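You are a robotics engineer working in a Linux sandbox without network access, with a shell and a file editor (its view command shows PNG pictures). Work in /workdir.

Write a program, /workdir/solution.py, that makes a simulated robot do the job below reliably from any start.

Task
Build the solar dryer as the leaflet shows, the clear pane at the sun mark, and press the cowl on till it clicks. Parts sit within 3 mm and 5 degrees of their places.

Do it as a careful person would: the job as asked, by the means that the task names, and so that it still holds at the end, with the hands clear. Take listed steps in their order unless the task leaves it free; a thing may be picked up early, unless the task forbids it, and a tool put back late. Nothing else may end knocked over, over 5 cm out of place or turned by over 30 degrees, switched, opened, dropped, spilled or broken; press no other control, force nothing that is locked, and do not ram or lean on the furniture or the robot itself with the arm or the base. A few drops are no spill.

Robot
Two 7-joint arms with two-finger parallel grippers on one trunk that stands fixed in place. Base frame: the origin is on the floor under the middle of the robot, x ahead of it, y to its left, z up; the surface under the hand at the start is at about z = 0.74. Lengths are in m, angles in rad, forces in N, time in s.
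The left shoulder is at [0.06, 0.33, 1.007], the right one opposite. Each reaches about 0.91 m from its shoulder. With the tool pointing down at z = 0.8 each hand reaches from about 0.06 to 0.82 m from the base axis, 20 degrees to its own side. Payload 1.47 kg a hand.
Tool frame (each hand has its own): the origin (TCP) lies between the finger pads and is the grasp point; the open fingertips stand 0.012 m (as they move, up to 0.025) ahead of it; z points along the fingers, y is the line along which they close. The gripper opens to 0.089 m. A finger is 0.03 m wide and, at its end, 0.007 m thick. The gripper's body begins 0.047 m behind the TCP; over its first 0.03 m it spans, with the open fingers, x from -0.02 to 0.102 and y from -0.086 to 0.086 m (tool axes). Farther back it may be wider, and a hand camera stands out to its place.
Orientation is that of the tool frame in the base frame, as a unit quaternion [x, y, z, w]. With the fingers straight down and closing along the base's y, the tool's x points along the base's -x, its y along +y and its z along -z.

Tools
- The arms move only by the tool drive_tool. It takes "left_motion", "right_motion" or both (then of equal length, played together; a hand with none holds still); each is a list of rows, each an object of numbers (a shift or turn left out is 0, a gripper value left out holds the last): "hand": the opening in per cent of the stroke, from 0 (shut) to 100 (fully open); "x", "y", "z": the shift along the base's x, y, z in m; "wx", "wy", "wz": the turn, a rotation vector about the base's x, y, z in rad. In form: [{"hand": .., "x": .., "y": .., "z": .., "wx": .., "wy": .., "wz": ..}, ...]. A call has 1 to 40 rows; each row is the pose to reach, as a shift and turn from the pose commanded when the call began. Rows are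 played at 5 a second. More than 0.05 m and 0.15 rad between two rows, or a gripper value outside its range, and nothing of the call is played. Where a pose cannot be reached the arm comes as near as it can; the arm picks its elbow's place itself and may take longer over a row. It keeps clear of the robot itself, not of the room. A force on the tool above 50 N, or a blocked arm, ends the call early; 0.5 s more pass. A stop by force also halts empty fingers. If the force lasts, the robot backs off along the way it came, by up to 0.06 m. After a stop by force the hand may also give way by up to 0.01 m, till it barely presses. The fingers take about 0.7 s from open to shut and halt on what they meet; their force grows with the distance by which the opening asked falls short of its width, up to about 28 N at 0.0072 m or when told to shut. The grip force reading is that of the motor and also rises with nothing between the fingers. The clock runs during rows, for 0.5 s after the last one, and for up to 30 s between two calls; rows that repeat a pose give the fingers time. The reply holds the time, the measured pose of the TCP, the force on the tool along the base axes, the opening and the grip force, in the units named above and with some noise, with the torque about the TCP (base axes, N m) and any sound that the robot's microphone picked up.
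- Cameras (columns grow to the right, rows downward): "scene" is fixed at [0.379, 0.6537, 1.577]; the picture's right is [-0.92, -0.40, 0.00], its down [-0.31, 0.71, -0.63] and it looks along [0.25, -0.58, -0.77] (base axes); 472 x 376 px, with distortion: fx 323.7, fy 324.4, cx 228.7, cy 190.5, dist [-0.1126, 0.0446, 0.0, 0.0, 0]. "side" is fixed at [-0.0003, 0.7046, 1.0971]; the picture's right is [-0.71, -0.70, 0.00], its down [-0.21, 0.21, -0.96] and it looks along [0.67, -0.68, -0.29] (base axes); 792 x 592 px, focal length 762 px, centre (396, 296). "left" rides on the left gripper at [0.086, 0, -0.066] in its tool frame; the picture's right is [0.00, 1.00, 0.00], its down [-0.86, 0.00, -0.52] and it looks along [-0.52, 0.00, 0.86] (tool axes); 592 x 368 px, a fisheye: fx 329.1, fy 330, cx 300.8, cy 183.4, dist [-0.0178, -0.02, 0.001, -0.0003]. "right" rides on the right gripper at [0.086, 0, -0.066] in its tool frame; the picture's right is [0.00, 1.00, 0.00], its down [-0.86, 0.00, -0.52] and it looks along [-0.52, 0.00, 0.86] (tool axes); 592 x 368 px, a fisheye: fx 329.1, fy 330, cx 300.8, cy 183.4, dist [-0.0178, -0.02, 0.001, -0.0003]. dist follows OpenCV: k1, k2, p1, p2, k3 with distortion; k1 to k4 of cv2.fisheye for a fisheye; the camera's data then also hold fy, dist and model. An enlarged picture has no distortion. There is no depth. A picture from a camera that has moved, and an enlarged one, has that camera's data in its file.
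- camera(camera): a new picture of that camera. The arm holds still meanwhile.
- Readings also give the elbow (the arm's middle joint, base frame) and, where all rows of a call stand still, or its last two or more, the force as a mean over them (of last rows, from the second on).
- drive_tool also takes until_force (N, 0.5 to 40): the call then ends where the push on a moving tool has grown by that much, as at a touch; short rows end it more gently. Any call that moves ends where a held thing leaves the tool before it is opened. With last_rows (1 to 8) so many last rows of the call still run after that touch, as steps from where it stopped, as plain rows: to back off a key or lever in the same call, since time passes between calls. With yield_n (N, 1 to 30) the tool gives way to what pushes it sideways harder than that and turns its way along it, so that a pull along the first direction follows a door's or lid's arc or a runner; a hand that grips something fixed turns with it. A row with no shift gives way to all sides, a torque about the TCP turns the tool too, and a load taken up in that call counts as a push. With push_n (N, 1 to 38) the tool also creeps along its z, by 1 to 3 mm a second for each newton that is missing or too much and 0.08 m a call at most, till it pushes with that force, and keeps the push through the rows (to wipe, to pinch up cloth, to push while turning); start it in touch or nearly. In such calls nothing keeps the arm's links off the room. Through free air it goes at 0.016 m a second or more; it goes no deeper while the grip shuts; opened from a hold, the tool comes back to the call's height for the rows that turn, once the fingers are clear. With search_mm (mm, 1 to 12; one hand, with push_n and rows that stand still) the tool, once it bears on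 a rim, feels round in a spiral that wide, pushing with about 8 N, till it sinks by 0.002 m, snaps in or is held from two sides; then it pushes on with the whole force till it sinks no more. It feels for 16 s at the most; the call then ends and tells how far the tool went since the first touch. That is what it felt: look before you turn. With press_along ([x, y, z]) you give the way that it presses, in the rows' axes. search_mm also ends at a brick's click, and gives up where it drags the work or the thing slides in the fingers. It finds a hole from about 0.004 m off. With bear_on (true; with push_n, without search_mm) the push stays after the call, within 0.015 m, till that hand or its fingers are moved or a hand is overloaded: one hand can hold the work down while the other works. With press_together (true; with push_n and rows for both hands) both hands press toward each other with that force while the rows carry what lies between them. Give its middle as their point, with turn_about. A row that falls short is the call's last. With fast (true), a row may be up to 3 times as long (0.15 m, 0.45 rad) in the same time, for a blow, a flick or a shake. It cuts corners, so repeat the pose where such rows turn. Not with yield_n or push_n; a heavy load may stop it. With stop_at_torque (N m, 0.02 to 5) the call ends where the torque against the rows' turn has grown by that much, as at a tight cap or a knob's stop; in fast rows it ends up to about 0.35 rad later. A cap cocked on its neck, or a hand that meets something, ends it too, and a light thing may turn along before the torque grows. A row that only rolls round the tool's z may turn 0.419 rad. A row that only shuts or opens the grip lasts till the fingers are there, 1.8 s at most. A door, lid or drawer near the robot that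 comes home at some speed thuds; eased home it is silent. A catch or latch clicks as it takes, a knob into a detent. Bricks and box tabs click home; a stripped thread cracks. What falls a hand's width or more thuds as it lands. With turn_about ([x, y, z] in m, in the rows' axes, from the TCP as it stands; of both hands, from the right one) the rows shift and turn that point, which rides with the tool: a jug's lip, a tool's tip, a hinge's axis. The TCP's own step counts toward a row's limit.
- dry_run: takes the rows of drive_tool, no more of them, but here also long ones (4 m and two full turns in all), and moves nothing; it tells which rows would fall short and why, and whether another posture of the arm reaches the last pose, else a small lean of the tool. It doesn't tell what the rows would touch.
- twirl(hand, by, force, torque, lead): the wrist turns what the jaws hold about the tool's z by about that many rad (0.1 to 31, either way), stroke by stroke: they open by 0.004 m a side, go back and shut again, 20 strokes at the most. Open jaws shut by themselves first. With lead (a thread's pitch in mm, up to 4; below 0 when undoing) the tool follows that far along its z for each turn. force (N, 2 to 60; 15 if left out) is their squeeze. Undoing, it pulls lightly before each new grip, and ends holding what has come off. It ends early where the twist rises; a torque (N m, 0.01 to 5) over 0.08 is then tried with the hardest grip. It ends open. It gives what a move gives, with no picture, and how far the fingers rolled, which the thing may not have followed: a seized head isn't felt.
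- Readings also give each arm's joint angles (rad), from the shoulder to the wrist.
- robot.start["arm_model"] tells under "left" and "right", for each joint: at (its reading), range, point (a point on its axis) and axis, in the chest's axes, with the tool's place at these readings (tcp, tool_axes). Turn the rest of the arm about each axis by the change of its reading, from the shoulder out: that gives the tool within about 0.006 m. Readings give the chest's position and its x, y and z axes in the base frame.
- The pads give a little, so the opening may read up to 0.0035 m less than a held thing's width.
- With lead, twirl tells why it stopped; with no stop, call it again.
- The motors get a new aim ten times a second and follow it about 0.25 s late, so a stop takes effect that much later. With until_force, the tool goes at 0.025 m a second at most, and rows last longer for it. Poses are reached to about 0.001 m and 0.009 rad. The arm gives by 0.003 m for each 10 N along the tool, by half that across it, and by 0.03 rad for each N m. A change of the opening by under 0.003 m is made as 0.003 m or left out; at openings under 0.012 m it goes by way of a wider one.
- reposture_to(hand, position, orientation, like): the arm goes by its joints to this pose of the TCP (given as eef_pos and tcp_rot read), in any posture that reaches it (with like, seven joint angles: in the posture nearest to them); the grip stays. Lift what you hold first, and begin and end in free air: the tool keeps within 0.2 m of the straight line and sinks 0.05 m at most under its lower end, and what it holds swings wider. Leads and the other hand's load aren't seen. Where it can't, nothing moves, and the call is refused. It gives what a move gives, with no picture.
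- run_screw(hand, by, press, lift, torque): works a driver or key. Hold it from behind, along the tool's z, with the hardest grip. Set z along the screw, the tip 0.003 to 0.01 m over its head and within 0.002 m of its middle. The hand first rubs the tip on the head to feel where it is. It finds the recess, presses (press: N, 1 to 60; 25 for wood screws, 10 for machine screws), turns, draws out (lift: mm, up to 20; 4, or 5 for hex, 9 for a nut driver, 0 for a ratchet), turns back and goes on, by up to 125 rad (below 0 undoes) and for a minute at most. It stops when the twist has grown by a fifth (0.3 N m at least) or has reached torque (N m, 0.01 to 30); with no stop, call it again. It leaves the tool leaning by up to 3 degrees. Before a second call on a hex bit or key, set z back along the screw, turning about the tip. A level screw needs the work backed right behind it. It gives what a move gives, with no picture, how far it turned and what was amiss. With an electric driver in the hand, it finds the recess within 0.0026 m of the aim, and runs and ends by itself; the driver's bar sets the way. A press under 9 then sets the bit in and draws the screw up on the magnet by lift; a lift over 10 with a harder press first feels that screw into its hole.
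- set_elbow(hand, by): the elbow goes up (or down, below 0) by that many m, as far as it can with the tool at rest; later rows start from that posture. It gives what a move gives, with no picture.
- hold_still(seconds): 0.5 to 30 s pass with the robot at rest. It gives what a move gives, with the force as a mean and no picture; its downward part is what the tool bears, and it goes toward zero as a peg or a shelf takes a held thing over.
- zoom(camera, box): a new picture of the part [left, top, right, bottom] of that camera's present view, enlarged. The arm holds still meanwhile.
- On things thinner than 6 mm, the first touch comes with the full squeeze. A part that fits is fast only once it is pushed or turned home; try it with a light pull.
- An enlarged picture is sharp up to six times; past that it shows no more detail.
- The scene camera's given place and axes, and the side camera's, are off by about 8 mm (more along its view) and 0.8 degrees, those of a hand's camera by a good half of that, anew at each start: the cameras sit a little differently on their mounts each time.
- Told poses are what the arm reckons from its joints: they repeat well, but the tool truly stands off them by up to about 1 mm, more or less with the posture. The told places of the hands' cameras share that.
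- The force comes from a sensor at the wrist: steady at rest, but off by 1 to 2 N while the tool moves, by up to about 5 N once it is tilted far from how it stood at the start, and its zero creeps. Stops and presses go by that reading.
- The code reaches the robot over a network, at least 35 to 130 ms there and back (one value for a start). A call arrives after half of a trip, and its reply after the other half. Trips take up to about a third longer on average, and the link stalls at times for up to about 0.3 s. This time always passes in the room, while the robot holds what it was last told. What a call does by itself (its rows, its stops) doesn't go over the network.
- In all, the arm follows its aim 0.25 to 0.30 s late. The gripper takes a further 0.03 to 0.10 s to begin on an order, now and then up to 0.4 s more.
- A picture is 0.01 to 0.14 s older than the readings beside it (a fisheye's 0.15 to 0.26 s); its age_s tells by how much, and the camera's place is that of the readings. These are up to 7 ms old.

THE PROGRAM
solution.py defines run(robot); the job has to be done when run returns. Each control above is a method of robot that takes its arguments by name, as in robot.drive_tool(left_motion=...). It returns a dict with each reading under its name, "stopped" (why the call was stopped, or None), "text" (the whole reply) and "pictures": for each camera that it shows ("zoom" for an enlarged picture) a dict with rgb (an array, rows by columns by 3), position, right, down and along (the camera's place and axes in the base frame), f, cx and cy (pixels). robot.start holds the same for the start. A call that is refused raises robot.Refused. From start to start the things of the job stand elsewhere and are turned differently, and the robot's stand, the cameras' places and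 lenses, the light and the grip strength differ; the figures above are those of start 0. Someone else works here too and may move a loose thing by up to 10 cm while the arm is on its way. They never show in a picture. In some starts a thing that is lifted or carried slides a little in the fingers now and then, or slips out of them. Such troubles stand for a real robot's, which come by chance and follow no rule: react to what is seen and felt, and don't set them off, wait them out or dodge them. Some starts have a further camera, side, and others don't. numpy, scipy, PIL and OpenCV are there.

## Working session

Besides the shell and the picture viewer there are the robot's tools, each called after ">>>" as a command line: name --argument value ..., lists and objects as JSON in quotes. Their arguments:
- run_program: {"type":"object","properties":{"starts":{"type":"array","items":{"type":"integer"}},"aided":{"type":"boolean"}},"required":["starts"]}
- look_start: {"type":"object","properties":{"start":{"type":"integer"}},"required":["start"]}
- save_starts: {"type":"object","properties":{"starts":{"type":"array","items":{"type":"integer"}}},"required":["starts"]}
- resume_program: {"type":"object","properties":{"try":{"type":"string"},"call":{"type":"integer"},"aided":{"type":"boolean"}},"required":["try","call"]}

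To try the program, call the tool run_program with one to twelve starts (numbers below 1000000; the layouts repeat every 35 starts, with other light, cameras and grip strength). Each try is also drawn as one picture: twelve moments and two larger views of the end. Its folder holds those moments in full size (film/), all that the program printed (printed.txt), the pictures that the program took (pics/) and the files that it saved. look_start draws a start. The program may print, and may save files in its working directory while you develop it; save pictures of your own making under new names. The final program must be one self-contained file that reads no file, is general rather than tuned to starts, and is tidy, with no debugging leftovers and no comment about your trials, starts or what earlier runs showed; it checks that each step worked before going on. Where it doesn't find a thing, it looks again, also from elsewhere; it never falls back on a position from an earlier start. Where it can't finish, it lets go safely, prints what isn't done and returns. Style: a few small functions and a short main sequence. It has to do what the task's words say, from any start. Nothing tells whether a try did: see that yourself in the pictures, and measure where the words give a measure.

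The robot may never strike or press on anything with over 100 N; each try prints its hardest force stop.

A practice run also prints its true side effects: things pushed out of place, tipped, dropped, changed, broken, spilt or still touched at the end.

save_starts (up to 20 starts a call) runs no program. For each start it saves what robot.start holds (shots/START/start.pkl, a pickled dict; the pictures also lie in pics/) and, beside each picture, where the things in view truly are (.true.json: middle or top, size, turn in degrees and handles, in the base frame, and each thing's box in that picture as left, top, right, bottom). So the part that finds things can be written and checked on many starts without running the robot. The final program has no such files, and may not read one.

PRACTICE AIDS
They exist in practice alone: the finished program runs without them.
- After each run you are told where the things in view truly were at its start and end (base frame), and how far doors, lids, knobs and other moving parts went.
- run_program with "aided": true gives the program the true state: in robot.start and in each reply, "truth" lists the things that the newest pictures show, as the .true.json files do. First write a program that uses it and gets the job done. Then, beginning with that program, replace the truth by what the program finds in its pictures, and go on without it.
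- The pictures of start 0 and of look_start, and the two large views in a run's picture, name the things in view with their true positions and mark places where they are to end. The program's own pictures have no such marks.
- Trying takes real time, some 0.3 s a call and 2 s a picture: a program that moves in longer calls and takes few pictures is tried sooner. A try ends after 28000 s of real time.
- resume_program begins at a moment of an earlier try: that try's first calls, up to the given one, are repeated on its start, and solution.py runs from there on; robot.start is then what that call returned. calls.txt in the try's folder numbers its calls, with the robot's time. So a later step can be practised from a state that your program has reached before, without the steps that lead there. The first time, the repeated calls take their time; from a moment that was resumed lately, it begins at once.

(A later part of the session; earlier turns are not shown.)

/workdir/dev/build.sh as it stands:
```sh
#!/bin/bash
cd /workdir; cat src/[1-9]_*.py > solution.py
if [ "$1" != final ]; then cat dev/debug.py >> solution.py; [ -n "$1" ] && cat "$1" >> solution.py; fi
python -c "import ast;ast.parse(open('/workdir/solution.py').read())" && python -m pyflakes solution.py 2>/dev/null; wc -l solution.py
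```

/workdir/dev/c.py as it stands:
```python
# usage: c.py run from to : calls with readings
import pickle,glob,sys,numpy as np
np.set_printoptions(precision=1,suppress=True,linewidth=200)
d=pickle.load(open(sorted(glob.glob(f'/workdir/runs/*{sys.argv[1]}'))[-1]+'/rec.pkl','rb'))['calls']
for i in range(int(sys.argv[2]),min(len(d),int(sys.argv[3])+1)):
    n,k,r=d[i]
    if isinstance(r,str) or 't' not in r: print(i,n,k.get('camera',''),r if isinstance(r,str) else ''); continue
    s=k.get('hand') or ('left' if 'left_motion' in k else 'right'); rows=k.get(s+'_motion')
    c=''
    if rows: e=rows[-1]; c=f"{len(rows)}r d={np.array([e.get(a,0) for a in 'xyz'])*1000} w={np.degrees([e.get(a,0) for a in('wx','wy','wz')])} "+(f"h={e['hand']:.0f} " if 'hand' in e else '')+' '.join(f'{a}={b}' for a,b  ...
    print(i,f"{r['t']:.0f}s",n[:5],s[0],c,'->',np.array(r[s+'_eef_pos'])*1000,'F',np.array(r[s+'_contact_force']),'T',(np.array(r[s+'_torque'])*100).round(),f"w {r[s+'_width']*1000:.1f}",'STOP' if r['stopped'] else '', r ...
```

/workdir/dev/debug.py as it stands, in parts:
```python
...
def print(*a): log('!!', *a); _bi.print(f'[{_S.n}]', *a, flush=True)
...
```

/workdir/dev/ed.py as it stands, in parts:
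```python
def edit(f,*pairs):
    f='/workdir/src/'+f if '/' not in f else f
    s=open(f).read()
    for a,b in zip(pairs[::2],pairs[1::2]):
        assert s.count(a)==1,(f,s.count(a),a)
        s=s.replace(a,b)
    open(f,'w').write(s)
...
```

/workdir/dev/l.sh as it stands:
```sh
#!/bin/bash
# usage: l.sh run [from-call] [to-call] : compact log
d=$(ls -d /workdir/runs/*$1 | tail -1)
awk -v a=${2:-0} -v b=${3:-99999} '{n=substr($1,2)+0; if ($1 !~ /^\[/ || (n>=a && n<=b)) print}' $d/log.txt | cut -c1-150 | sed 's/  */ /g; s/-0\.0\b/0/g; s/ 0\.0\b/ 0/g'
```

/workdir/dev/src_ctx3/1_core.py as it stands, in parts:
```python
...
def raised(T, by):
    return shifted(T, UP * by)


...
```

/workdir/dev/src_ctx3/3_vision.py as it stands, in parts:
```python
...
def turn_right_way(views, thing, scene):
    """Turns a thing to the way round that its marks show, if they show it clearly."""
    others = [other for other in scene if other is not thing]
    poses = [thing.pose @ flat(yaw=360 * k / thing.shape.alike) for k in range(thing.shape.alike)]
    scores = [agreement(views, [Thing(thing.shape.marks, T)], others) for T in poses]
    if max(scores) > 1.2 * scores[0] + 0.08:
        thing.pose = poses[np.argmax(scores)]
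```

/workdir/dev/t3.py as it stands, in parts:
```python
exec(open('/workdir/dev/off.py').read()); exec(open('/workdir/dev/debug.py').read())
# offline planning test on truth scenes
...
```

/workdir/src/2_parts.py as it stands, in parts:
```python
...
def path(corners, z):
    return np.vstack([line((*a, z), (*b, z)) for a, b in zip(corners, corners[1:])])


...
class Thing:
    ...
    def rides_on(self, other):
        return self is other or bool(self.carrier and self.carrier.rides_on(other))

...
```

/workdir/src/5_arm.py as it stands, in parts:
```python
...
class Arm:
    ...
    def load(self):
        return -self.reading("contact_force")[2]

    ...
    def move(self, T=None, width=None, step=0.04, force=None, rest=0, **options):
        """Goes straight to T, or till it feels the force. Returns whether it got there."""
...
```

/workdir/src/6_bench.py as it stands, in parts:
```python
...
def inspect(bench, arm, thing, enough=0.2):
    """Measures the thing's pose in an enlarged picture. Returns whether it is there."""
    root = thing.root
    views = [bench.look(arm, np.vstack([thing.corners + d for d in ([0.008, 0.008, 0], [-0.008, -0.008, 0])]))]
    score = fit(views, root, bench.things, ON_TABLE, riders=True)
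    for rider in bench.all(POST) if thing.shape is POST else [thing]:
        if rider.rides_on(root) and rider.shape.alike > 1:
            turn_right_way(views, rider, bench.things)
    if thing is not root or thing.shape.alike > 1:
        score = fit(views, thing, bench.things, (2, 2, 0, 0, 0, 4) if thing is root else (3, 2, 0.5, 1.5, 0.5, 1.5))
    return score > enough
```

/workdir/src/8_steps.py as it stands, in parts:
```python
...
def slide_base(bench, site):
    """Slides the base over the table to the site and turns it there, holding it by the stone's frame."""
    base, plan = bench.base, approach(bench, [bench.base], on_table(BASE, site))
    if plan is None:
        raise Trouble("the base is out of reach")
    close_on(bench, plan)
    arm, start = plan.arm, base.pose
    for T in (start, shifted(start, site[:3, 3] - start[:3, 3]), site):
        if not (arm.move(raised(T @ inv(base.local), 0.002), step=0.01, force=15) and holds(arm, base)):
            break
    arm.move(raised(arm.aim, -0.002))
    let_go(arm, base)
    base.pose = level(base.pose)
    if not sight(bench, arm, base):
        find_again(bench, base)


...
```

>>> run_program --starts '[1,0]' --aided true

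```text
start 1: the program ran to its end; ended at 124 s after 72 calls; force stops 0; side effects: none; picture: runs/015_start1/film.png
truly, at the start (base frame, m): dryer base middle [0.549, -0.058, 0.753], turned -91.0 degrees; heat stone middle [0.666, 0.394, 0.751], turned -37.0 degrees; grooved post middle [0.392, 0.348, 0.829], turned -91.0 degrees; grooved post middle [0.447, 0.347, 0.829], turned 89.0 degrees; grooved post middle [0.502, 0.346, 0.829], turned -1.0 degrees; grooved post middle [0.557, 0.345, 0.829], turned -91.0 degrees; runner wall middle [0.627, 0.276, 0.813], turned 175.0 degrees; runner wall middle [0.613, 0.105, 0.813], turned -5.0 degrees; black panel middle [0.622, 0.213, 0.814], turned -5.0 degrees; clear pane middle [0.618, 0.165, 0.814], turned -5.0 degrees; drying sieve middle [0.422, 0.21, 0.749], turned -156.0 degrees; drying sieve middle [0.359, -0.271, 0.749], turned 62.0 degrees; dryer roof middle [0.576, -0.313, 0.753], turned -91.0 degrees; chimney pipe middle [0.374, -0.502, 0.775], turned 73.0 degrees; stem thermometer middle [0.576, -0.478, 0.761], turned -90.0 degrees; chimney cowl middle [0.75, -0.384, 0.76], turned 124.0 degrees
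truly, at the end (base frame, m): dryer base middle [0.549, -0.058, 0.753], turned -91.0 degrees; heat stone middle [0.55, -0.058, 0.773], turned -91.0 degrees; grooved post middle [0.392, 0.348, 0.829], turned -91.0 degrees; grooved post middle [0.447, 0.347, 0.829], turned 89.0 degrees; grooved post middle [0.502, 0.346, 0.829], turned -1.0 degrees; grooved post middle [0.557, 0.345, 0.829], turned -91.0 degrees; runner wall middle [0.627, 0.276, 0.813], turned 175.0 degrees; runner wall middle [0.613, 0.105, 0.813], turned -5.0 degrees; black panel middle [0.622, 0.213, 0.814], turned -5.0 degrees; clear pane middle [0.618, 0.165, 0.814], turned -5.0 degrees; drying sieve middle [0.422, 0.21, 0.749], turned -156.0 degrees; drying sieve middle [0.359, -0.271, 0.749], turned 62.0 degrees; dryer roof middle [0.576, -0.313, 0.753], turned -91.0 degrees; chimney pipe middle [0.374, -0.502, 0.775], turned 73.0 degrees; stem thermometer middle [0.576, -0.478, 0.761], turned -90.0 degrees; chimney cowl middle [0.75, -0.384, 0.76], turned 124.0 degrees
[72] EXC clear = nearest_edges(all_profiles(views, things, scene, np.eye(4), 4)[1])
                                   ~~~~~~~~~~~~^^^^^^^^^^^^^^^^^^^^^^^^^^^^^^^^^^^^
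  File "solution.py", line 427, in all_profiles
    return [np.vstack(part) for part in zip(*[edge_profiles(view, things, scene, about, reach) for view in views])]
                                              ~~~~~~~~~~~~~^^^^^^^^^^^^^^^^^^^^^^^^^^^^^^^^^^^
  File "solution.py", line 381, in edge_profiles
    points, directions = edges_in_sight(things, scene + view.hands, view.eye[:3, 3])
                         ~~~~~~~~~~~~~~^^^^^^^^^^^^^^^^^^^^^^^^^^^^^^^^^^^^^^^^^^^^^
  File "solution.py", line 367, in edges_in_sight
    edges = [(thing.pose, thing.shape.edges_from(apply(inv(thing.pose), eye))) for thing in things]
                          ^^^^^^^^^^^^^^^^^^^^^^
AttributeError: 'NoneType' object has no attribute 'edges_from'

start 0: the program ran to its end; ended at 322 s after 172 calls; force stops 0; side effects: none; picture: runs/015_start0/film.png
truly, at the start (base frame, m): dryer base middle [0.681, -0.062, 0.753], turned -177.0 degrees; heat stone middle [0.455, 0.397, 0.751], turned -112.0 degrees; grooved post middle [0.543, 0.394, 0.829], turned -88.0 degrees; grooved post middle [0.598, 0.396, 0.829], turned 92.0 degrees; grooved post middle [0.653, 0.398, 0.829], turned 2.0 degrees; grooved post middle [0.708, 0.4, 0.829], turned -88.0 degrees; runner wall middle [0.655, 0.247, 0.813], turned -177.0 degrees; runner wall middle [0.664, 0.076, 0.813], turned 3.0 degrees; black panel middle [0.659, 0.184, 0.814], turned 3.0 degrees; clear pane middle [0.661, 0.136, 0.814], turned 3.0 degrees; drying sieve middle [0.469, 0.186, 0.749], turned 23.0 degrees; drying sieve middle [0.466, -0.124, 0.749], turned 10.0 degrees; dryer roof middle [0.658, -0.311, 0.753], turned -91.0 degrees; chimney pipe middle [0.853, -0.438, 0.775], turned 78.0 degrees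; stem thermometer middle [0.757, -0.523, 0.761], turned -146.0 degrees; chimney cowl middle [0.59, -0.512, 0.76], turned 6.0 degrees
truly, at the end (base frame, m): dryer base middle [0.475, -0.046, 0.753], turned -90.0 degrees; heat stone middle [0.475, -0.045, 0.773], turned 90.0 degrees; grooved post middle [0.543, 0.394, 0.829], turned -88.0 degrees; grooved post middle [0.598, 0.396, 0.829], turned 92.0 degrees; grooved post middle [0.653, 0.398, 0.829], turned 2.0 degrees; grooved post middle [0.708, 0.4, 0.829], turned -88.0 degrees; runner wall middle [0.655, 0.247, 0.813], turned -177.0 degrees; runner wall middle [0.664, 0.076, 0.813], turned 3.0 degrees; black panel middle [0.659, 0.184, 0.814], turned 3.0 degrees; clear pane middle [0.661, 0.136, 0.814], turned 3.0 degrees; drying sieve middle [0.469, 0.186, 0.749], turned 23.0 degrees; drying sieve middle [0.45, -0.286, 0.749], turned 3.0 degrees; dryer roof middle [0.658, -0.311, 0.753], turned -91.0 degrees; chimney pipe middle [0.853, -0.438, 0.775], turned 78.0 degrees; stem thermometer middle [0.757, -0.523, 0.761], turned -146.0 degrees; chimney cowl middle [0.59, -0.512, 0.76], turned 6.0 degrees
[53] Trying again: the sieve was not gripped.
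[72] Trying again: the sieve slipped out.
[135] Trying again: the stone slipped out.
[172] EXC clear = nearest_edges(all_profiles(views, things, scene, np.eye(4), 4)[1])
                                   ~~~~~~~~~~~~^^^^^^^^^^^^^^^^^^^^^^^^^^^^^^^^^^^^
  File "solution.py", line 427, in all_profiles
    return [np.vstack(part) for part in zip(*[edge_profiles(view, things, scene, about, reach) for view in views])]
                                              ~~~~~~~~~~~~~^^^^^^^^^^^^^^^^^^^^^^^^^^^^^^^^^^^
  File "solution.py", line 381, in edge_profiles
    points, directions = edges_in_sight(things, scene + view.hands, view.eye[:3, 3])
                         ~~~~~~~~~~~~~~^^^^^^^^^^^^^^^^^^^^^^^^^^^^^^^^^^^^^^^^^^^^^
  File "solution.py", line 367, in edges_in_sight
    edges = [(thing.pose, thing.shape.edges_from(apply(inv(thing.pose), eye))) for thing in things]
                          ^^^^^^^^^^^^^^^^^^^^^^
AttributeError: 'NoneType' object has no attribute 'edges_from'
```

```bash
cd /workdir; dev/l.sh 015_start0 40 172 | grep -v "fit#.*base" | head -90; python dev/c.py 015_start0 47 56 | cut -c1-200;  python dev/c.py 015_start0 66 76 | cut -c1-200
```

```text
[42 70s] calibrate right True -0.2 1.8 -1.1 0.2 -0.6 0.2 | base 681.0 -62.8 740.0 0 0 -176.9
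[42 70s] spot roof 0.34 658.3 -311.1 740.0 0 0 89.4 moved 1038
[42 70s] spot rack 0.33 658.8 161.1 740.0 0 0 2.8 moved 1004
[42 70s] spot stand 0.35 625.1 397.0 740.0 0 0 -177.7 moved 1047
[42 70s] spot sieve 0.60 465.6 -125.2 740.0 0 0 9.9 moved 883
[42 70s] spot sieve 0.56 468.1 185.8 740.0 0 0 22.9 moved 895
[42 70s] spot stone 0.32 455.0 397.5 740.0 0 0 67.9 moved 955
[42 70s] spot cowl 0.48 590.6 -512.4 740.0 0 0 0 moved 1077
[42 70s] spot pipe 0.53 854.5 -439.4 740.0 0 0 0 moved 1213
[42 70s] spot thermometer 0.31 757.0 -523.5 740.0 0 0 0.3 moved 1181
[42 70s] site 475.0 -45.0 740.0 0 0 -90.0 ['sieve']
[42 70s] plan table left cost 0.25 pick [ 484. -174. 775.] hd 10 tilt 18 put [ 401. -328. 775.] hd -80
[44 90s] spot sieve 0.77 466.4 -123.8 740.0 0 0 10.0 moved 2
[45 90s] fit#56 sieve + l 0.68 d= -0.7 -0.1 0 0 0 0.1
[45 90s] plan table left cost 0.10 pick [ 484. -173. 775.] hd 10 tilt 18 put [ 401. -328. 775.] hd -80
[48 96s] fit#57 sieve + l 0.85 d= -0.3 0.3 0 0 0 0
[53 106s] !! Trying again: the sieve was not gripped.
[58 115s] spot base 0.85 681.1 -62.4 740.0 0 0 3.1 moved 0
[59 115s] site 475.0 -45.0 740.0 0 0 -90.0 ['sieve']
[59 115s] plan table left cost 0.25 pick [ 484. -173. 775.] hd 10 tilt 18 put [ 401. -328. 775.] hd -80
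[62 125s] spot sieve 0.48 445.8 -165.8 740.0 0 0 2.8 moved 46
[63 125s] fit#64 sieve + l 0.67 d= -0.1 -0.2 0 0 0 0
[63 125s] plan table left cost 0.10 pick [ 458. -217. 775.] hd 3 tilt 18 put [ 401. -328. 775.] hd -80
[65 128s] spot sieve 0.73 446.0 -165.2 740.0 0 0 2.9 moved 1
[66 128s] fit#67 sieve + l 0.79 d= -0.2 -0.5 0 0 0 -0.1
[66 128s] plan table left cost 0.10 pick [ 458. -216. 775.] hd 3 tilt 18 put [ 401. -328. 775.] hd -80
[69 133s] fit#68 sieve + l 0.78 d= -0.6 0.3 0 0 0 0
[71 139s] took, width 0.01
[72 141s] stopped: stopped in row 5 (left hand): the held thing left the tool; the commanded pose is now the measured one
[72 141s] !! Trying again: the sieve slipped out.
[82 156s] spot base 0.85 681.1 -62.7 740.0 0 0 3.1 moved 0
[83 156s] site 475.0 -45.0 740.0 0 0 -90.0 ['sieve']
[83 156s] plan table left cost 0.16 pick [ 454. -114. 773.] hd 3 tilt 10 put [ 459. -233. 773.] hd 3
[86 164s] spot sieve 0.67 446.6 -166.3 740.0 0 0 2.8 moved 2
[87 164s] fit#75 sieve + l 0.77 d= -0.2 -0.4 0 0 0 0
[87 164s] plan table left cost 0.01 pick [ 456. -115. 773.] hd 3 tilt 10 put [ 459. -233. 773.] hd 3
[90 169s] fit#76 sieve + l 0.70 d= -0.8 0.3 0 0 0 -0.1
[92 175s] took, width 0.01
[93 177s] way z 0.798 0.798 n 6
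[100 188s] site 475.0 -45.0 740.0 0 0 -90.0 []
[100 188s] plan table right cost 0.25 pick [681. -63. 785.] hd 3 tilt 0 put [475. -45. 785.] hd 90
[105 198s] spot base 0.77 682.0 -62.3 740.0 0 0 3.1 moved 1
[106 198s] plan table right cost 0.10 pick [682. -63. 785.] hd 3 tilt 0 put [475. -45. 785.] hd 90
[113 213s] took, width 0.06
[121 231s] spot base 0.74 475.0 -45.3 740.0 0 0 89.8 moved 0
[122 231s] site 475.2 -45.4 740.0 0 0 -90.1 []
[122 231s] MOUNT stone
[122 231s] plan stone left cost 0.61 pick [453. 393. 774.] hd 68 tilt 18 put [475. -40. 796.] hd -90
[127 242s] spot stone 0.39 455.4 397.9 740.0 0 0 68.8 moved 0
[128 242s] fit#89 stone + l 0.50 d= -0.4 0.1 0 0 0 -0.7
[128 242s] plan stone left cost 0.46 pick [453. 393. 774.] hd 68 tilt 18 put [475. -40. 796.] hd -90
[131 247s] fit#90 stone + l 0.47 d= -1.7 0.2 0 0 0 -0.3
[133 253s] took, width 0.048
[134 255s] way z 0.899 0.899 n 24
[135 257s] stopped: stopped in row 4 (left hand): the held thing left the tool; the commanded pose is now the measured one
[135 257s] TEXT heard: thud
[135 257s] !! Trying again: the stone slipped out.
[144 272s] spot base 0.84 474.9 -45.7 740.0 0 0 89.8 moved 0
[145 272s] MOUNT stone
[145 272s] plan stone left cost 0.61 pick [452. 392. 774.] hd 68 tilt 18 put [475. -41. 796.] hd -90
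[148 280s] spot stone 0.39 454.9 397.6 740.0 0 0 73.2 moved 1
[149 280s] fit#97 stone + l 0.45 d= -1.6 0 0 0 0 0.4
[149 280s] plan stone left cost 0.44 pick [452. 389. 775.] hd 74 tilt 26 put [475. -39. 797.] hd -90
[152 284s] fit#98 stone + l 0.54 d= 0 0.3 0 0 0 -0.1
[154 290s] took, width 0.048
[155 292s] way z 0.925 0.925 n 25
[160 304s] lookout 18 306.5 -46.4 980.5 180.0 29.0 180.0
[164 309s] fit#102.. best stone 0.59 d= -1.5 -0.1 0.7 0 0.2 0
[167 316s] IN stone True rel goal 0.3 0.4 -0.2 -0.1 0.2 0.3 F [ 0.2 -1. 5.1] calls 3
[172 321s] fit#109 stone lr 0.58 d= -0.7 -0.7 0 0.1 -0.2 0.2
[172 321s] !! EXC clear = nearest_edges(all_profiles(views, things, scene, np.eye(4), 4)[1])
 ~~~~~~~~~~~~^^^^^^^^^^^^^^^^^^^^^^^^^^^^^^^^^^^^
 File "solution.py", line 427, in all_profiles
 return [np.vstack(part) for part in zip(*[edge_profiles(view, things, scene, about, reach) for view in views])]
 ~~~~~~~~~~~~~^^^^^^^^^^^^^^^^^^^^^^^^^^^^^^^^^^^
 File "solution.py", line 381, in edge_profiles
 points, directions = edges_in_sight(things, scene + view.hands, view.eye[:3, 3])
 ~~~~~~~~~~~~~~^^^^^^^^^^^^^^^^^^^^^^^^^^^^^^^^^^^^^^^^^^^^^
 File "solution.py", line 367, in edges_in_sight
 edges = [(thing.pose, thing.shape.edges_from(apply(inv(thing.pose), eye))) for thing in things]
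 ^^^^^^^^^^^^^^^^^^^^^^
AttributeError: 'NoneType' object has no attribute 'edges_from'

[172 321s] END
47 96s drive l 7r d=[   0.     0.  -145.2] w=[0. 0. 0.]  -> [ 484.4 -172.4  834.5] F [0.3 0.6 0.1] T [-10.   5.  -3.] w 28.0  
48 zoom left 
49 100s drive l 13r d=[ -0.4   0.2 -60. ] w=[-0. -0. -0.] until_force=7 -> [ 483.9 -173.1  776.6] F [-0.4  0.9  3.1] T [-5.  3.  1.] w 27.6  
50 102s drive l 5r d=[0. 0. 0.] w=[0. 0. 0.] h=0  -> [ 483.6 -172.5  775.1] F [ 0.4  0.2 -0.2] T [-4.  4. -1.] w 0.0  
51 103s drive l 3r d=[0. 0. 0.] w=[0. 0. 0.] h=31  -> [ 483.6 -172.5  775.1] F [ 0.3  0.3 -0.3] T [-4.  4. -2.] w 28.0  
52 105s drive l 5r d=[ 0.  0. 40.] w=[0. 0. 0.]  -> [ 483.6 -172.2  815.4] F [ 0.3  0.4 -0.2] T [-7.  4. -3.] w 28.0  
53 106s drive l 2r d=[ 0.  0. 70.] w=[0. 0. 0.]  -> [ 483.5 -172.2  884.6] F [0.3 0.2 0. ] T [-4.  4. -2.] w 28.0  
54 107s drive l 3r d=[ 0.   0.  95.2] w=[0. 0. 0.]  -> [ 482.9 -172.6  979.6] F [ 0.4  0.1 -0.5] T [-1.  5.  0.] w 28.0  
55 109s drive l 3r d=[0. 0. 0.] w=[0. 0. 0.] h=100  -> [ 483.4 -172.6  980.2] F [ 0.   0.1 -0.3] T [-3.  0. -1.] w 88.8  
56 112s repos l  -> [ 349.8  520.1 1149.9] F [0.4 0.5 0.3] T [-8.  7. -4.] w 88.8  
66 zoom left 
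67 131s drive l 1r d=[0.1 0.4 0. ] w=[-0.  0. -0.] h=31  -> [ 457.5 -216.1  980. ] F [0.3 0.5 0.1] T [-8.  6. -2.] w 27.6  
68 133s drive l 7r d=[   0.     0.  -145.2] w=[0. 0. 0.]  -> [ 457.8 -216.5  834.9] F [0.2 0.4 0.4] T [-6.  5. -2.] w 27.6  
69 zoom left 
70 137s drive l 13r d=[ -0.6   0.3 -60. ] w=[-0.  0.  0.] until_force=7 -> [ 457.4 -215.8  775.1] F [0.4 0.  0.2] T [-2.  7.  0.] w 27.6  
71 139s drive l 5r d=[0. 0. 0.] w=[0. 0. 0.] h=0  -> [ 457.4 -215.6  775. ] F [0.3 0.3 0. ] T [-4.  3.  0.] w 10.0  
72 141s drive l 5r d=[ 0.  0. 20.] w=[0. 0. 0.]  -> [ 457.3 -216.   795. ] F [0.5 0.4 0.3] T [-8. 10. -2.] w 0.0 STOP 
73 142s hold_ r  -> [ 350.3 -520.2 1150.2] F [0.5 0.3 0.1] T [-4.  8. -2.] w 88.8  
74 143s drive l 1r d=[0. 0. 0.] w=[0. 0. 0.] until_force=5 -> [ 457.1 -216.1  794.9] F [0.6 0.6 0. ] T [-9.  9. -3.] w 0.0  
75 144s drive l 3r d=[0. 0. 0.] w=[0. 0. 0.] h=25  -> [ 457.1 -216.1  794.9] F [0.5 0.3 0.4] T [-6.  9. -2.] w 22.0  
76 146s drive l 5r d=[ 0.  0. 40.] w=[0. 0. 0.]  -> [ 457.2 -215.6  835. ] F [0.5 0.3 0.2] T [-6.  8. -2.] w 22.0  
```

```bash
cd /workdir && python - <<'EOF'
import sys; sys.path.insert(0,'dev'); from ed import *
edit('3_vision.py','''    others = [other for other in scene if other is not thing]
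''','''    if not thing.shape.marks:
        return
    others = [other for other in scene if other is not thing]
''')
edit('6_bench.py','''        if rider.rides_on(root) and rider.shape.alike > 1:
''','''        if rider.rides_on(root):
''')
EOF
dev/build.sh; python dev/c.py 015_start0 132 137 | cut -c1-200;  python dev/c.py 015_start0 110 118 | cut -c1-200; python - <<'EOF'
import pickle
d=pickle.load(open('/workdir/runs/014_start8/rec.pkl','rb'))['calls']
for i,(n,k,r) in enumerate(d):
    if isinstance(r,dict) and r.get('stopped') and 'left the tool' in r['stopped']: print(i)
EOF
```

```text
1656 solution.py
132 251s drive l 13r d=[ -0.9  -1.5 -60. ] w=[-0.   0.  -0.3] until_force=7 -> [452.4 391.3 772.9] F [ 0.5  0.3 -0.2] T [-3.  7.  1.] w 67.6  
133 253s drive l 5r d=[0. 0. 0.] w=[0. 0. 0.] h=0  -> [452.5 391.7 773.9] F [-0.6 -0.3 -0.1] T [2. 0. 3.] w 48.0  
134 255s drive l 5r d=[ 0.  0. 20.] w=[0. 0. 0.]  -> [452.5 391.2 794. ] F [ 0.7  0.  -2.7] T [-3.  9.  1.] w 48.0  
135 257s drive l 4r d=[  0.   0. 105.] w=[0. 0. 0.]  -> [451.9 391.9 898.8] F [0.1 0.3 0. ] T [-5.  2. -1.] w 0.0 STOP 
136 258s hold_ r  -> [ 350.9 -519.5 1150. ] F [0.3 0.3 0. ] T [-4.  5. -2.] w 88.8  
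137 259s drive l 1r d=[0. 0. 0.] w=[0. 0. 0.] until_force=5 -> [452.4 391.8 898.7] F [0.4 0.3 0. ] T [-6.  5. -1.] w 0.0  
110 208s drive r 13r d=[ -0.3   0.2 -60. ] w=[0. 0. 0.] until_force=7 -> [681.7 -62.3 784.8] F [0.4 0.7 0.2] T [-10.   6.   0.] w 68.0  
111 210s drive r 8r d=[ 0.  0. -7.] w=[0. 0. 0.] until_force=4 -> [681.7 -62.2 781.2] F [0.1 0.3 0.8] T [-7.  6. -1.] w 68.0 STOP 
112 211s drive r 1r d=[0.  0.  2.6] w=[0. 0. 0.]  -> [681.8 -62.4 783.2] F [ 0.3  0.3 -0.2] T [-4.  5.  0.] w 68.0  
113 213s drive r 5r d=[0. 0. 0.] w=[0. 0. 0.] h=0  -> [681.7 -62.3 783.3] F [ 0.5  0.6 -0.2] T [-16.  16.   8.] w 60.0  
114 214s drive r 1r d=[ 0.2 -0.   1.5] w=[ 0.1  0.1 -0.1] until_force=15 -> [681.3 -62.5 783.3] F [ 0.6  0.8 -4. ] T [-1. -7. -3.] w 60.0  
115 223s drive r 21r d=[-206.6   17.2    1.3] w=[0. 0. 0.] until_force=15 -> [475.1 -44.9 786.5] F [ 0.2  0.3 -4.9] T [-4.  3.  0.] w 60.0  
116 226s drive r 12r d=[-0.1  0.1  0. ] w=[ 0.  -0.2 86.9] until_force=15 -> [474.7 -45.5 786.2] F [ 0.8  0.3 -4.9] T [-5. 10. -1.] w 60.0  
117 227s drive r 1r d=[ 0.  0. -2.] w=[0. 0. 0.]  -> [475.  -45.6 783.8] F [ 0.3  0.5 -4.6] T [-7.  6.  0.] w 60.0  
118 228s drive r 3r d=[0. 0. 0.] w=[0. 0. 0.] h=80  -> [475.1 -45.1 784.3] F [0.6 0.5 0. ] T [-7.  9.  0.] w 70.8  
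97
```

```bash
cd /workdir && python - <<'EOF'
import sys; sys.path.insert(0,'dev'); from ed import *
edit('8_steps.py','''    arm.move(raised(arm.aim, -0.002))
''','''    arm.move(raised(arm.aim, -0.006), step=0.001, force=4)
''')
edit('/workdir/dev/debug.py',"[-900:]","[-400:]")
EOF
dev/build.sh
```

```text
1656 solution.py
```

>>> run_program --starts '[4,0,5,10]' --aided true

```text
start 4: the program ran to its end; ended at 1358 s after 1010 calls; force stops 0; side effects: none; picture: runs/016_start4/film.png
truly, at the start (base frame, m): dryer base middle [0.557, -0.001, 0.753], turned -85.0 degrees; heat stone middle [0.52, 0.364, 0.751], turned -85.0 degrees; grooved post middle [0.607, 0.43, 0.829], turned -78.0 degrees; grooved post middle [0.66, 0.441, 0.829], turned 102.0 degrees; grooved post middle [0.714, 0.453, 0.829], turned 12.0 degrees; grooved post middle [0.768, 0.465, 0.829], turned -78.0 degrees; runner wall middle [0.73, 0.335, 0.813], turned 173.0 degrees; runner wall middle [0.711, 0.165, 0.813], turned -7.0 degrees; black panel middle [0.723, 0.273, 0.814], turned -7.0 degrees; clear pane middle [0.718, 0.225, 0.814], turned -7.0 degrees; drying sieve middle [0.461, 0.213, 0.749], turned 90.0 degrees; drying sieve middle [0.493, -0.218, 0.749], turned -93.0 degrees; dryer roof middle [0.675, -0.247, 0.753], turned -89.0 degrees; chimney pipe middle [0.834, -0.426, 0.775], turned 96.0 degrees; stem thermometer middle [0.654, -0.416, 0.761], turned 68.0 degrees; chimney cowl middle [0.741, -0.506, 0.76], turned -67.0 degrees
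truly, at the end (base frame, m): dryer base middle [0.557, -0.001, 0.753], turned -85.0 degrees; heat stone middle [0.556, -0.001, 0.773], turned -85.0 degrees; grooved post middle [0.484, 0.078, 0.831], turned -175.0 degrees; grooved post middle [0.63, -0.079, 0.831], turned 95.0 degrees; grooved post middle [0.5, -0.091, 0.831], turned 6.0 degrees; grooved post middle [0.614, 0.09, 0.831], turned -175.0 degrees; runner wall middle [0.565, -0.074, 0.83], turned -175.0 degrees; runner wall middle [0.714, 0.161, 0.813], turned -6.0 degrees; black panel middle [0.723, 0.271, 0.814], turned -6.0 degrees; clear pane middle [0.717, 0.22, 0.814], turned -6.0 degrees; drying sieve middle [0.461, 0.213, 0.749], turned 90.0 degrees; drying sieve middle [0.493, -0.218, 0.749], turned -93.0 degrees; dryer roof middle [0.675, -0.247, 0.753], turned -89.0 degrees; chimney pipe middle [0.834, -0.426, 0.775], turned 96.0 degrees; stem thermometer middle [0.654, -0.416, 0.761], turned 68.0 degrees; chimney cowl middle [0.741, -0.506, 0.76], turned -67.0 degrees
[53] Trying again: the stone was not gripped.
[225] the post does not sit right
[378] Trying again: the left runner wall did not go in.
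[528] Trying again: the left runner wall did not go in.
[681] Trying again: the left runner wall did not go in.
[833] Trying again: the left runner wall did not go in.
[992] Stopped: the left runner wall did not go in. Not done: left runner wall, black panel, lower sieve, upper sieve, clear pane, roof, pipe, cowl, thermometer.

start 0: the program ran to its end; ended at 562 s after 325 calls; force stops 0; side effects: none; picture: runs/016_start0/film.png
truly, at the start (base frame, m): dryer base middle [0.681, -0.062, 0.753], turned -177.0 degrees; heat stone middle [0.455, 0.397, 0.751], turned -112.0 degrees; grooved post middle [0.543, 0.394, 0.829], turned -88.0 degrees; grooved post middle [0.598, 0.396, 0.829], turned 92.0 degrees; grooved post middle [0.653, 0.398, 0.829], turned 2.0 degrees; grooved post middle [0.708, 0.4, 0.829], turned -88.0 degrees; runner wall middle [0.655, 0.247, 0.813], turned -177.0 degrees; runner wall middle [0.664, 0.076, 0.813], turned 3.0 degrees; black panel middle [0.659, 0.184, 0.814], turned 3.0 degrees; clear pane middle [0.661, 0.136, 0.814], turned 3.0 degrees; drying sieve middle [0.469, 0.186, 0.749], turned 23.0 degrees; drying sieve middle [0.466, -0.124, 0.749], turned 10.0 degrees; dryer roof middle [0.658, -0.311, 0.753], turned -91.0 degrees; chimney pipe middle [0.853, -0.438, 0.775], turned 78.0 degrees; stem thermometer middle [0.757, -0.523, 0.761], turned -146.0 degrees; chimney cowl middle [0.59, -0.512, 0.76], turned 6.0 degrees
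truly, at the end (base frame, m): dryer base middle [0.475, -0.046, 0.753], turned -90.0 degrees; heat stone middle [0.475, -0.046, 0.773], turned 90.0 degrees; grooved post middle [0.541, 0.039, 0.831], turned -180.0 degrees; grooved post middle [0.513, 0.195, 0.767], turned -157.0 degrees; grooved post middle [0.41, -0.131, 0.831], turned 0.0 degrees; grooved post middle [0.54, -0.131, 0.831], turned 90.0 degrees; runner wall middle [0.656, 0.247, 0.813], turned -177.0 degrees; runner wall middle [0.664, 0.076, 0.813], turned 3.0 degrees; black panel middle [0.659, 0.184, 0.814], turned 3.0 degrees; clear pane middle [0.661, 0.136, 0.814], turned 3.0 degrees; drying sieve middle [0.468, 0.186, 0.749], turned 23.0 degrees; drying sieve middle [0.449, -0.311, 0.749], turned -80.0 degrees; dryer roof middle [0.658, -0.311, 0.753], turned -91.0 degrees; chimney pipe middle [0.853, -0.438, 0.775], turned 78.0 degrees; stem thermometer middle [0.757, -0.523, 0.761], turned -146.0 degrees; chimney cowl middle [0.59, -0.512, 0.76], turned 6.0 degrees
[162] Trying again: the post slipped out.
[260] Trying again: the post was not found.
[283] Trying again: the post was not found.
[299] Trying again: the left arm did not get through.
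[311] Trying again: the left arm did not get through.
[323] Stopped: the left arm did not get through. Not done: post, right runner wall, left runner wall, black panel, lower sieve, upper sieve, clear pane, roof, pipe, cowl, thermometer.

start 5: the program ran to its end; ended at 294 s after 141 calls; force stops 0; side effects: none; picture: runs/016_start5/film.png
truly, at the start (base frame, m): dryer base middle [0.689, -0.14, 0.753], turned 81.0 degrees; heat stone middle [0.868, 0.334, 0.751], turned -166.0 degrees; grooved post middle [0.51, 0.3, 0.829], turned -66.0 degrees; grooved post middle [0.56, 0.322, 0.829], turned 114.0 degrees; grooved post middle [0.61, 0.345, 0.829], turned 24.0 degrees; grooved post middle [0.66, 0.367, 0.829], turned -66.0 degrees; runner wall middle [0.685, 0.222, 0.813], turned -170.0 degrees; runner wall middle [0.714, 0.053, 0.813], turned 10.0 degrees; black panel middle [0.696, 0.159, 0.814], turned 10.0 degrees; clear pane middle [0.704, 0.112, 0.814], turned 10.0 degrees; drying sieve middle [0.512, 0.085, 0.749], turned -92.0 degrees; drying sieve middle [0.492, -0.307, 0.749], turned -79.0 degrees; dryer roof middle [0.913, -0.383, 0.753], turned 85.0 degrees; chimney pipe middle [0.625, -0.536, 0.775], turned -72.0 degrees; stem thermometer middle [0.51, -0.545, 0.761], turned -159.0 degrees; chimney cowl middle [0.7, -0.335, 0.76], turned 139.0 degrees
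truly, at the end (base frame, m): dryer base middle [0.521, -0.045, 0.753], turned -90.0 degrees; heat stone middle [0.868, 0.334, 0.751], turned -166.0 degrees; grooved post middle [0.51, 0.3, 0.829], turned -66.0 degrees; grooved post middle [0.56, 0.322, 0.829], turned 114.0 degrees; grooved post middle [0.61, 0.345, 0.829], turned 24.0 degrees; grooved post middle [0.66, 0.367, 0.829], turned -66.0 degrees; runner wall middle [0.685, 0.222, 0.813], turned -170.0 degrees; runner wall middle [0.714, 0.053, 0.813], turned 10.0 degrees; black panel middle [0.696, 0.159, 0.814], turned 10.0 degrees; clear pane middle [0.704, 0.112, 0.814], turned 10.0 degrees; drying sieve middle [0.5, 0.466, 0.749], turned -92.0 degrees; drying sieve middle [0.525, -0.335, 0.749], turned -34.0 degrees; dryer roof middle [0.913, -0.383, 0.753], turned 85.0 degrees; chimney pipe middle [0.625, -0.536, 0.775], turned -72.0 degrees; stem thermometer middle [0.51, -0.545, 0.761], turned -159.0 degrees; chimney cowl middle [0.7, -0.335, 0.76], turned 139.0 degrees
[122] Trying again: the stone is out of reach.
[128] Trying again: the stone is out of reach.
[132] Trying again: the stone is out of reach.
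[136] Trying again: the stone is out of reach.
[140] Stopped: the stone is out of reach. Not done: stone, post, post, post, post, right runner wall, left runner wall, black panel, lower sieve, upper sieve, clear pane, roof, pipe, cowl, thermometer.

start 10: the program ran to its end; ended at 1002 s after 564 calls; force stops 0; side effects: none; picture: runs/016_start10/film.png
truly, at the start (base frame, m): dryer base middle [0.422, -0.055, 0.753], turned 84.0 degrees; heat stone middle [0.426, 0.466, 0.751], turned 26.0 degrees; grooved post middle [0.483, 0.366, 0.829], turned -85.0 degrees; grooved post middle [0.538, 0.371, 0.829], turned 95.0 degrees; grooved post middle [0.593, 0.375, 0.829], turned 5.0 degrees; grooved post middle [0.648, 0.379, 0.829], turned -85.0 degrees; runner wall middle [0.534, 0.284, 0.813], turned -175.0 degrees; runner wall middle [0.548, 0.114, 0.813], turned 5.0 degrees; black panel middle [0.539, 0.221, 0.814], turned 5.0 degrees; clear pane middle [0.543, 0.174, 0.814], turned 5.0 degrees; drying sieve middle [0.362, 0.183, 0.749], turned -81.0 degrees; drying sieve middle [0.357, -0.293, 0.749], turned -96.0 degrees; dryer roof middle [0.557, -0.314, 0.753], turned -88.0 degrees; chimney pipe middle [0.564, -0.511, 0.775], turned 3.0 degrees; stem thermometer middle [0.46, -0.516, 0.761], turned -26.0 degrees; chimney cowl middle [0.719, -0.415, 0.76], turned -115.0 degrees
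truly, at the end (base frame, m): dryer base middle [0.43, -0.045, 0.753], turned -90.0 degrees; heat stone middle [0.43, -0.045, 0.773], turned -90.0 degrees; grooved post middle [0.365, 0.04, 0.831], turned -91.0 degrees; grooved post middle [0.495, 0.04, 0.831], turned -180.0 degrees; grooved post middle [0.365, -0.13, 0.831], turned 1.0 degrees; grooved post middle [0.495, -0.13, 0.831], turned 90.0 degrees; runner wall middle [0.43, -0.12, 0.83], turned -180.0 degrees; runner wall middle [0.431, 0.029, 0.83], turned 0.0 degrees; black panel middle [0.495, -0.045, 0.83], turned -90.0 degrees; clear pane middle [0.365, -0.045, 0.83], turned -90.0 degrees; drying sieve middle [0.431, -0.046, 0.815], turned -90.0 degrees; drying sieve middle [0.431, -0.045, 0.859], turned 90.0 degrees; dryer roof middle [0.432, -0.044, 0.915], turned -90.0 degrees; chimney pipe middle [0.432, -0.044, 0.944], turned 13.0 degrees; stem thermometer middle [0.402, -0.104, 0.901], turned -118.0 degrees; chimney cowl middle [0.432, -0.044, 0.989], turned -107.0 degrees
[73] Trying again: the stone was not gripped.
[562] The solar dryer is built.
```

View /workdir/runs/016_start10/film.png

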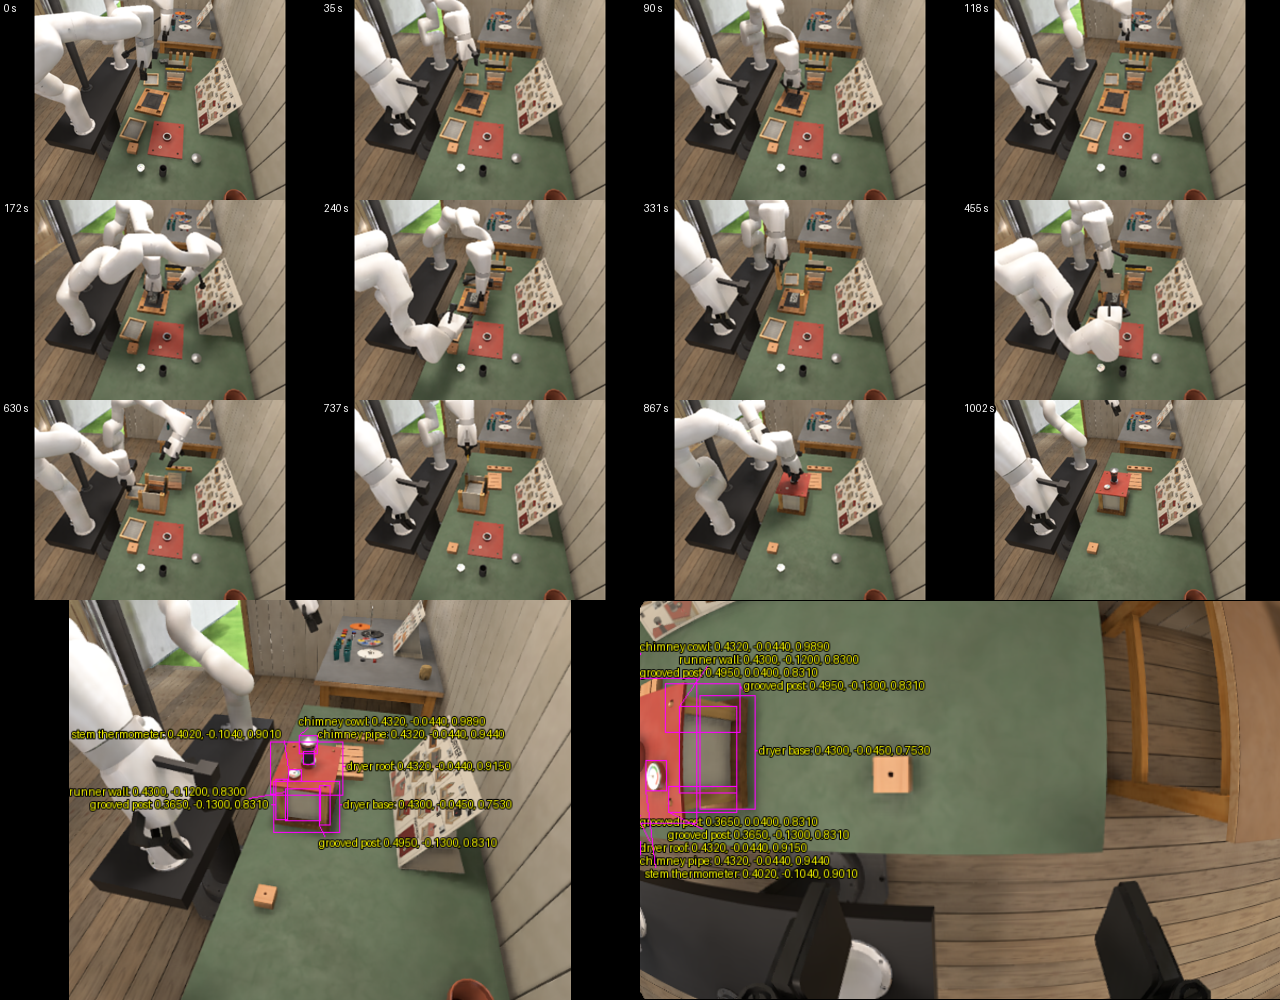

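```bash
cd /workdir; dev/l.sh 016_start10 485 564 | grep -v "fit#.*base" | head -70; dev/l.sh 016_start0 150 175 | head -30;  python dev/c.py 016_start0 155 166 | cut -c1-200
```

```text
[485 856s] fit#304 roof rl 0.65 d= 0 0.1 -0.1 0.1 0 -0.1
[485 856s] fit#305.. best pipe 0.64 d= -0.1 -0.3 0.8 -0.1 0.1 0
[489 866s] IN pipe True rel goal 0.6 -0.2 0.6 -0.1 0 0 F [-1.5 0. 0.6] calls 4
[494 869s] fit#312 pipe rl 0.68 d= 0 0.2 -0.3 0.2 -0.1 0
[494 869s] SEATED pipe True 0.6 0 0.3 0.1 -0.1 0
[495 875s] MOUNT cowl
[495 875s] plan cowl right cost 0.16 pick [ 716. -418. 777.] hd 60 tilt 18 put [ 429. -48. 1006.] hd 70
[498 880s] spot cowl 0.68 718.3 -414.3 740.0 0 0 0 moved 0
[499 880s] fit#315 cowl + r 0.80 d= 0.1 -0.2 0 0 0 0
[499 880s] plan cowl right cost 0.01 pick [ 716. -419. 777.] hd 60 tilt 18 put [ 429. -48. 1006.] hd 70
[502 885s] fit#316 cowl + r 0.72 d= 0.2 -0.2 0 0 0 0
[504 891s] took, width 0.0497
[505 892s] way z 1.052 1.052 n 20
[509 902s] lookout 18 273.2 13.4 1092.2 -180.0 29.0 160.0
[513 907s] fit#320 pipe rl 0.50 d= -0.1 0.1 0 0 0 0
[513 907s] fit#321 roof rl 0.71 d= 0 0.1 0 0 0.1 0
[513 907s] fit#322.. best cowl 0.65 d= 0 0.3 0.1 0.1 0 0
[520 918s] IN cowl True rel goal -0.5 -0.2 2.3 0.1 0 0.2 F [-1. 0.5 0.8] calls 7
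[529 936s] TEXT heard: snap
[531 939s] PRESS False
[533 939s] fit#329 cowl rl 0.69 d= 0 0.1 -0.8 0.4 -0.1 0
[533 939s] SEATED cowl True -0.2 -0.1 1.5 0.5 -0.1 0.2
[534 944s] MOUNT thermometer
[534 944s] plan thermometer right cost 0.82 pick [ 461. -521. 798.] hd 106 tilt 18 put [ 396. -105. 940.] hd 15
[536 948s] spot thermometer 0.50 459.7 -516.0 740.0 0 0 0 moved 0
[537 948s] fit#332 thermometer + r 0.71 d= 0.3 -0.2 0 0 0 0
[537 948s] fit#333 thermometer r 0.71 d= 0 0 0 0 0 0
[537 948s] plan thermometer right cost 0.67 pick [ 461. -521. 798.] hd 106 tilt 18 put [ 396. -105. 940.] hd 15
[540 954s] fit#334 thermometer + r 0.75 d= -0.1 -0.1 0 0 0 0
[540 954s] fit#335 thermometer r 0.75 d= 0 0 0 0 0 0
[542 960s] took, width 0.0372
[543 961s] way z 1.048 1.048 n 18
[548 972s] lookout 19 544.3 34.1 1056.9 180.0 29.0 40.0
[552 977s] fit#339 roof rl 0.68 d= 0 0 0 0.1 0 0
[552 977s] fit#340.. best thermometer 0.63 d= -0.1 -0.3 0.4 0.1 0.1 0
[556 987s] IN thermometer True rel goal 0.3 0.1 -0.1 0 0.1 -0.1 F [-1.5 -0.1 0.9] calls 4
[561 991s] fit#347 thermometer rl 0.74 d= -0.2 -0.1 0.1 -0.1 0.1 0
[561 991s] SEATED thermometer True 0.2 0.1 -0.1 -0.1 0.2 -0.1
[562 998s] !! The solar dryer is built.
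[564 1002s] END
[152 285s] spot stand 0.59 625.9 396.8 740.0 0 0 1.9 moved 1
[153 285s] fit#106 stand + l 0.73 d= 0.3 0.1 0 0 0 0.2
[153 285s] fit#107 post l 0.78 d= 0 0.1 0 0 0 -0.2
[153 285s] plan post left cost 0.21 pick [595. 396. 890.] hd 2 tilt 10 put [541. 37. 892.] hd 90
[156 289s] fit#108 stand + l 0.73 d= -0.1 -0.1 0 0 0 -0.1
[156 289s] fit#109 post l 0.73 d= 0 0.1 0 0 0 -0.1
[158 295s] took, width 0.024
[160 299s] drawn load 1.00
[160 299s] way z 1.066 1.066 n 16
[162 303s] stopped: stopped in row 6 (left hand): the held thing left the tool; the commanded pose is now the measured one
[162 303s] TEXT heard: thud
[162 303s] !! Trying again: the post slipped out.
[171 316s] fit#110 base + r 0.82 d= 1.5 -0.8 0 0 0 0
[171 316s] fit#111 base r 0.83 d= -0.1 0 0 0 0 0
[171 316s] MOUNT post
[171 316s] plan post left cost 0.26 pick [543. 391. 890.] hd 92 tilt 10 put [537. 39. 892.] hd -0
[174 324s] spot stand 0.51 625.5 397.4 740.0 0 0 -177.8 moved 1
[175 324s] fit#114 stand + l 0.81 d= -0.2 0.4 0 0 0 -0.2
[175 324s] fit#115 post l 0.82 d= 0 -0.2 0 -0.1 0 0
[175 324s] plan post left cost 0.11 pick [543. 391. 890.] hd 92 tilt 10 put [537. 39. 892.] hd -0
155 289s drive l 5r d=[  0.   0. -70.] w=[0. 0. 0.]  -> [595.  395.6 951.1] F [0.3 0.1 0.4] T [-3.  7. -1.] w 37.6  
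156 zoom left 
157 293s drive l 13r d=[  0.    0.1 -60. ] w=[-0.   0.  -0.1] until_force=7 -> [595.1 396.5 890.4] F [0.  0.4 0.4] T [-6.  1. -1.] w 37.6  
158 295s drive l 5r d=[0. 0. 0.] w=[0. 0. 0.] h=0  -> [595.1 396.6 890.4] F [0.1 0.2 0.5] T [-2.  1.  0.] w 24.0  
159 296s drive l 1r d=[-0.2  0.8 -0. ] w=[ 0.  -0.1 -0.1]  -> [595.1 396.6 890.4] F [0.  0.3 0.5] T [-4.  0.  0.] w 24.0  
160 299s drive l 11r d=[ 0.  0. 21.] w=[0. 0. 0.]  -> [595.1 396.2 912. ] F [ 0.3  0.3 -0.6] T [-5.  5. -1.] w 24.0  
161 301s drive l 6r d=[  0.   0. 155.] w=[0. 0. 0.]  -> [ 594.3  396.5 1066.1] F [ 0.8  0.2 -0.4] T [-4. 13. -1.] w 24.0  
162 303s drive l 10r d=[ -43.2 -287.4    0. ] w=[-0.1 -0.1 70.7]  -> [ 569.7  230.3 1066.4] F [0.9 0.5 0.1] T [-8. 12.  0.] w 0.0 STOP 
163 304s hold_ r  -> [ 350.3 -520.2 1149.7] F [0.4 0.3 0.3] T [-4.  8. -2.] w 88.8  
164 305s drive l 1r d=[0. 0. 0.] w=[0. 0. 0.] until_force=5 -> [ 569.8  230.2 1066.4] F [0.7 0.4 0.1] T [-7. 11.  0.] w 0.0  
165 307s drive l 3r d=[0. 0. 0.] w=[0. 0. 0.] h=40  -> [ 569.8  230.2 1066.4] F [0.6 0.5 0. ] T [-7.  9. -1.] w 36.0  
166 308s drive l 5r d=[ 0.  0. 40.] w=[0. 0. 0.]  -> [ 569.7  230.3 1106.5] F [0.4 0.2 0.1] T [-4.  7. -1.] w 36.0  
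```

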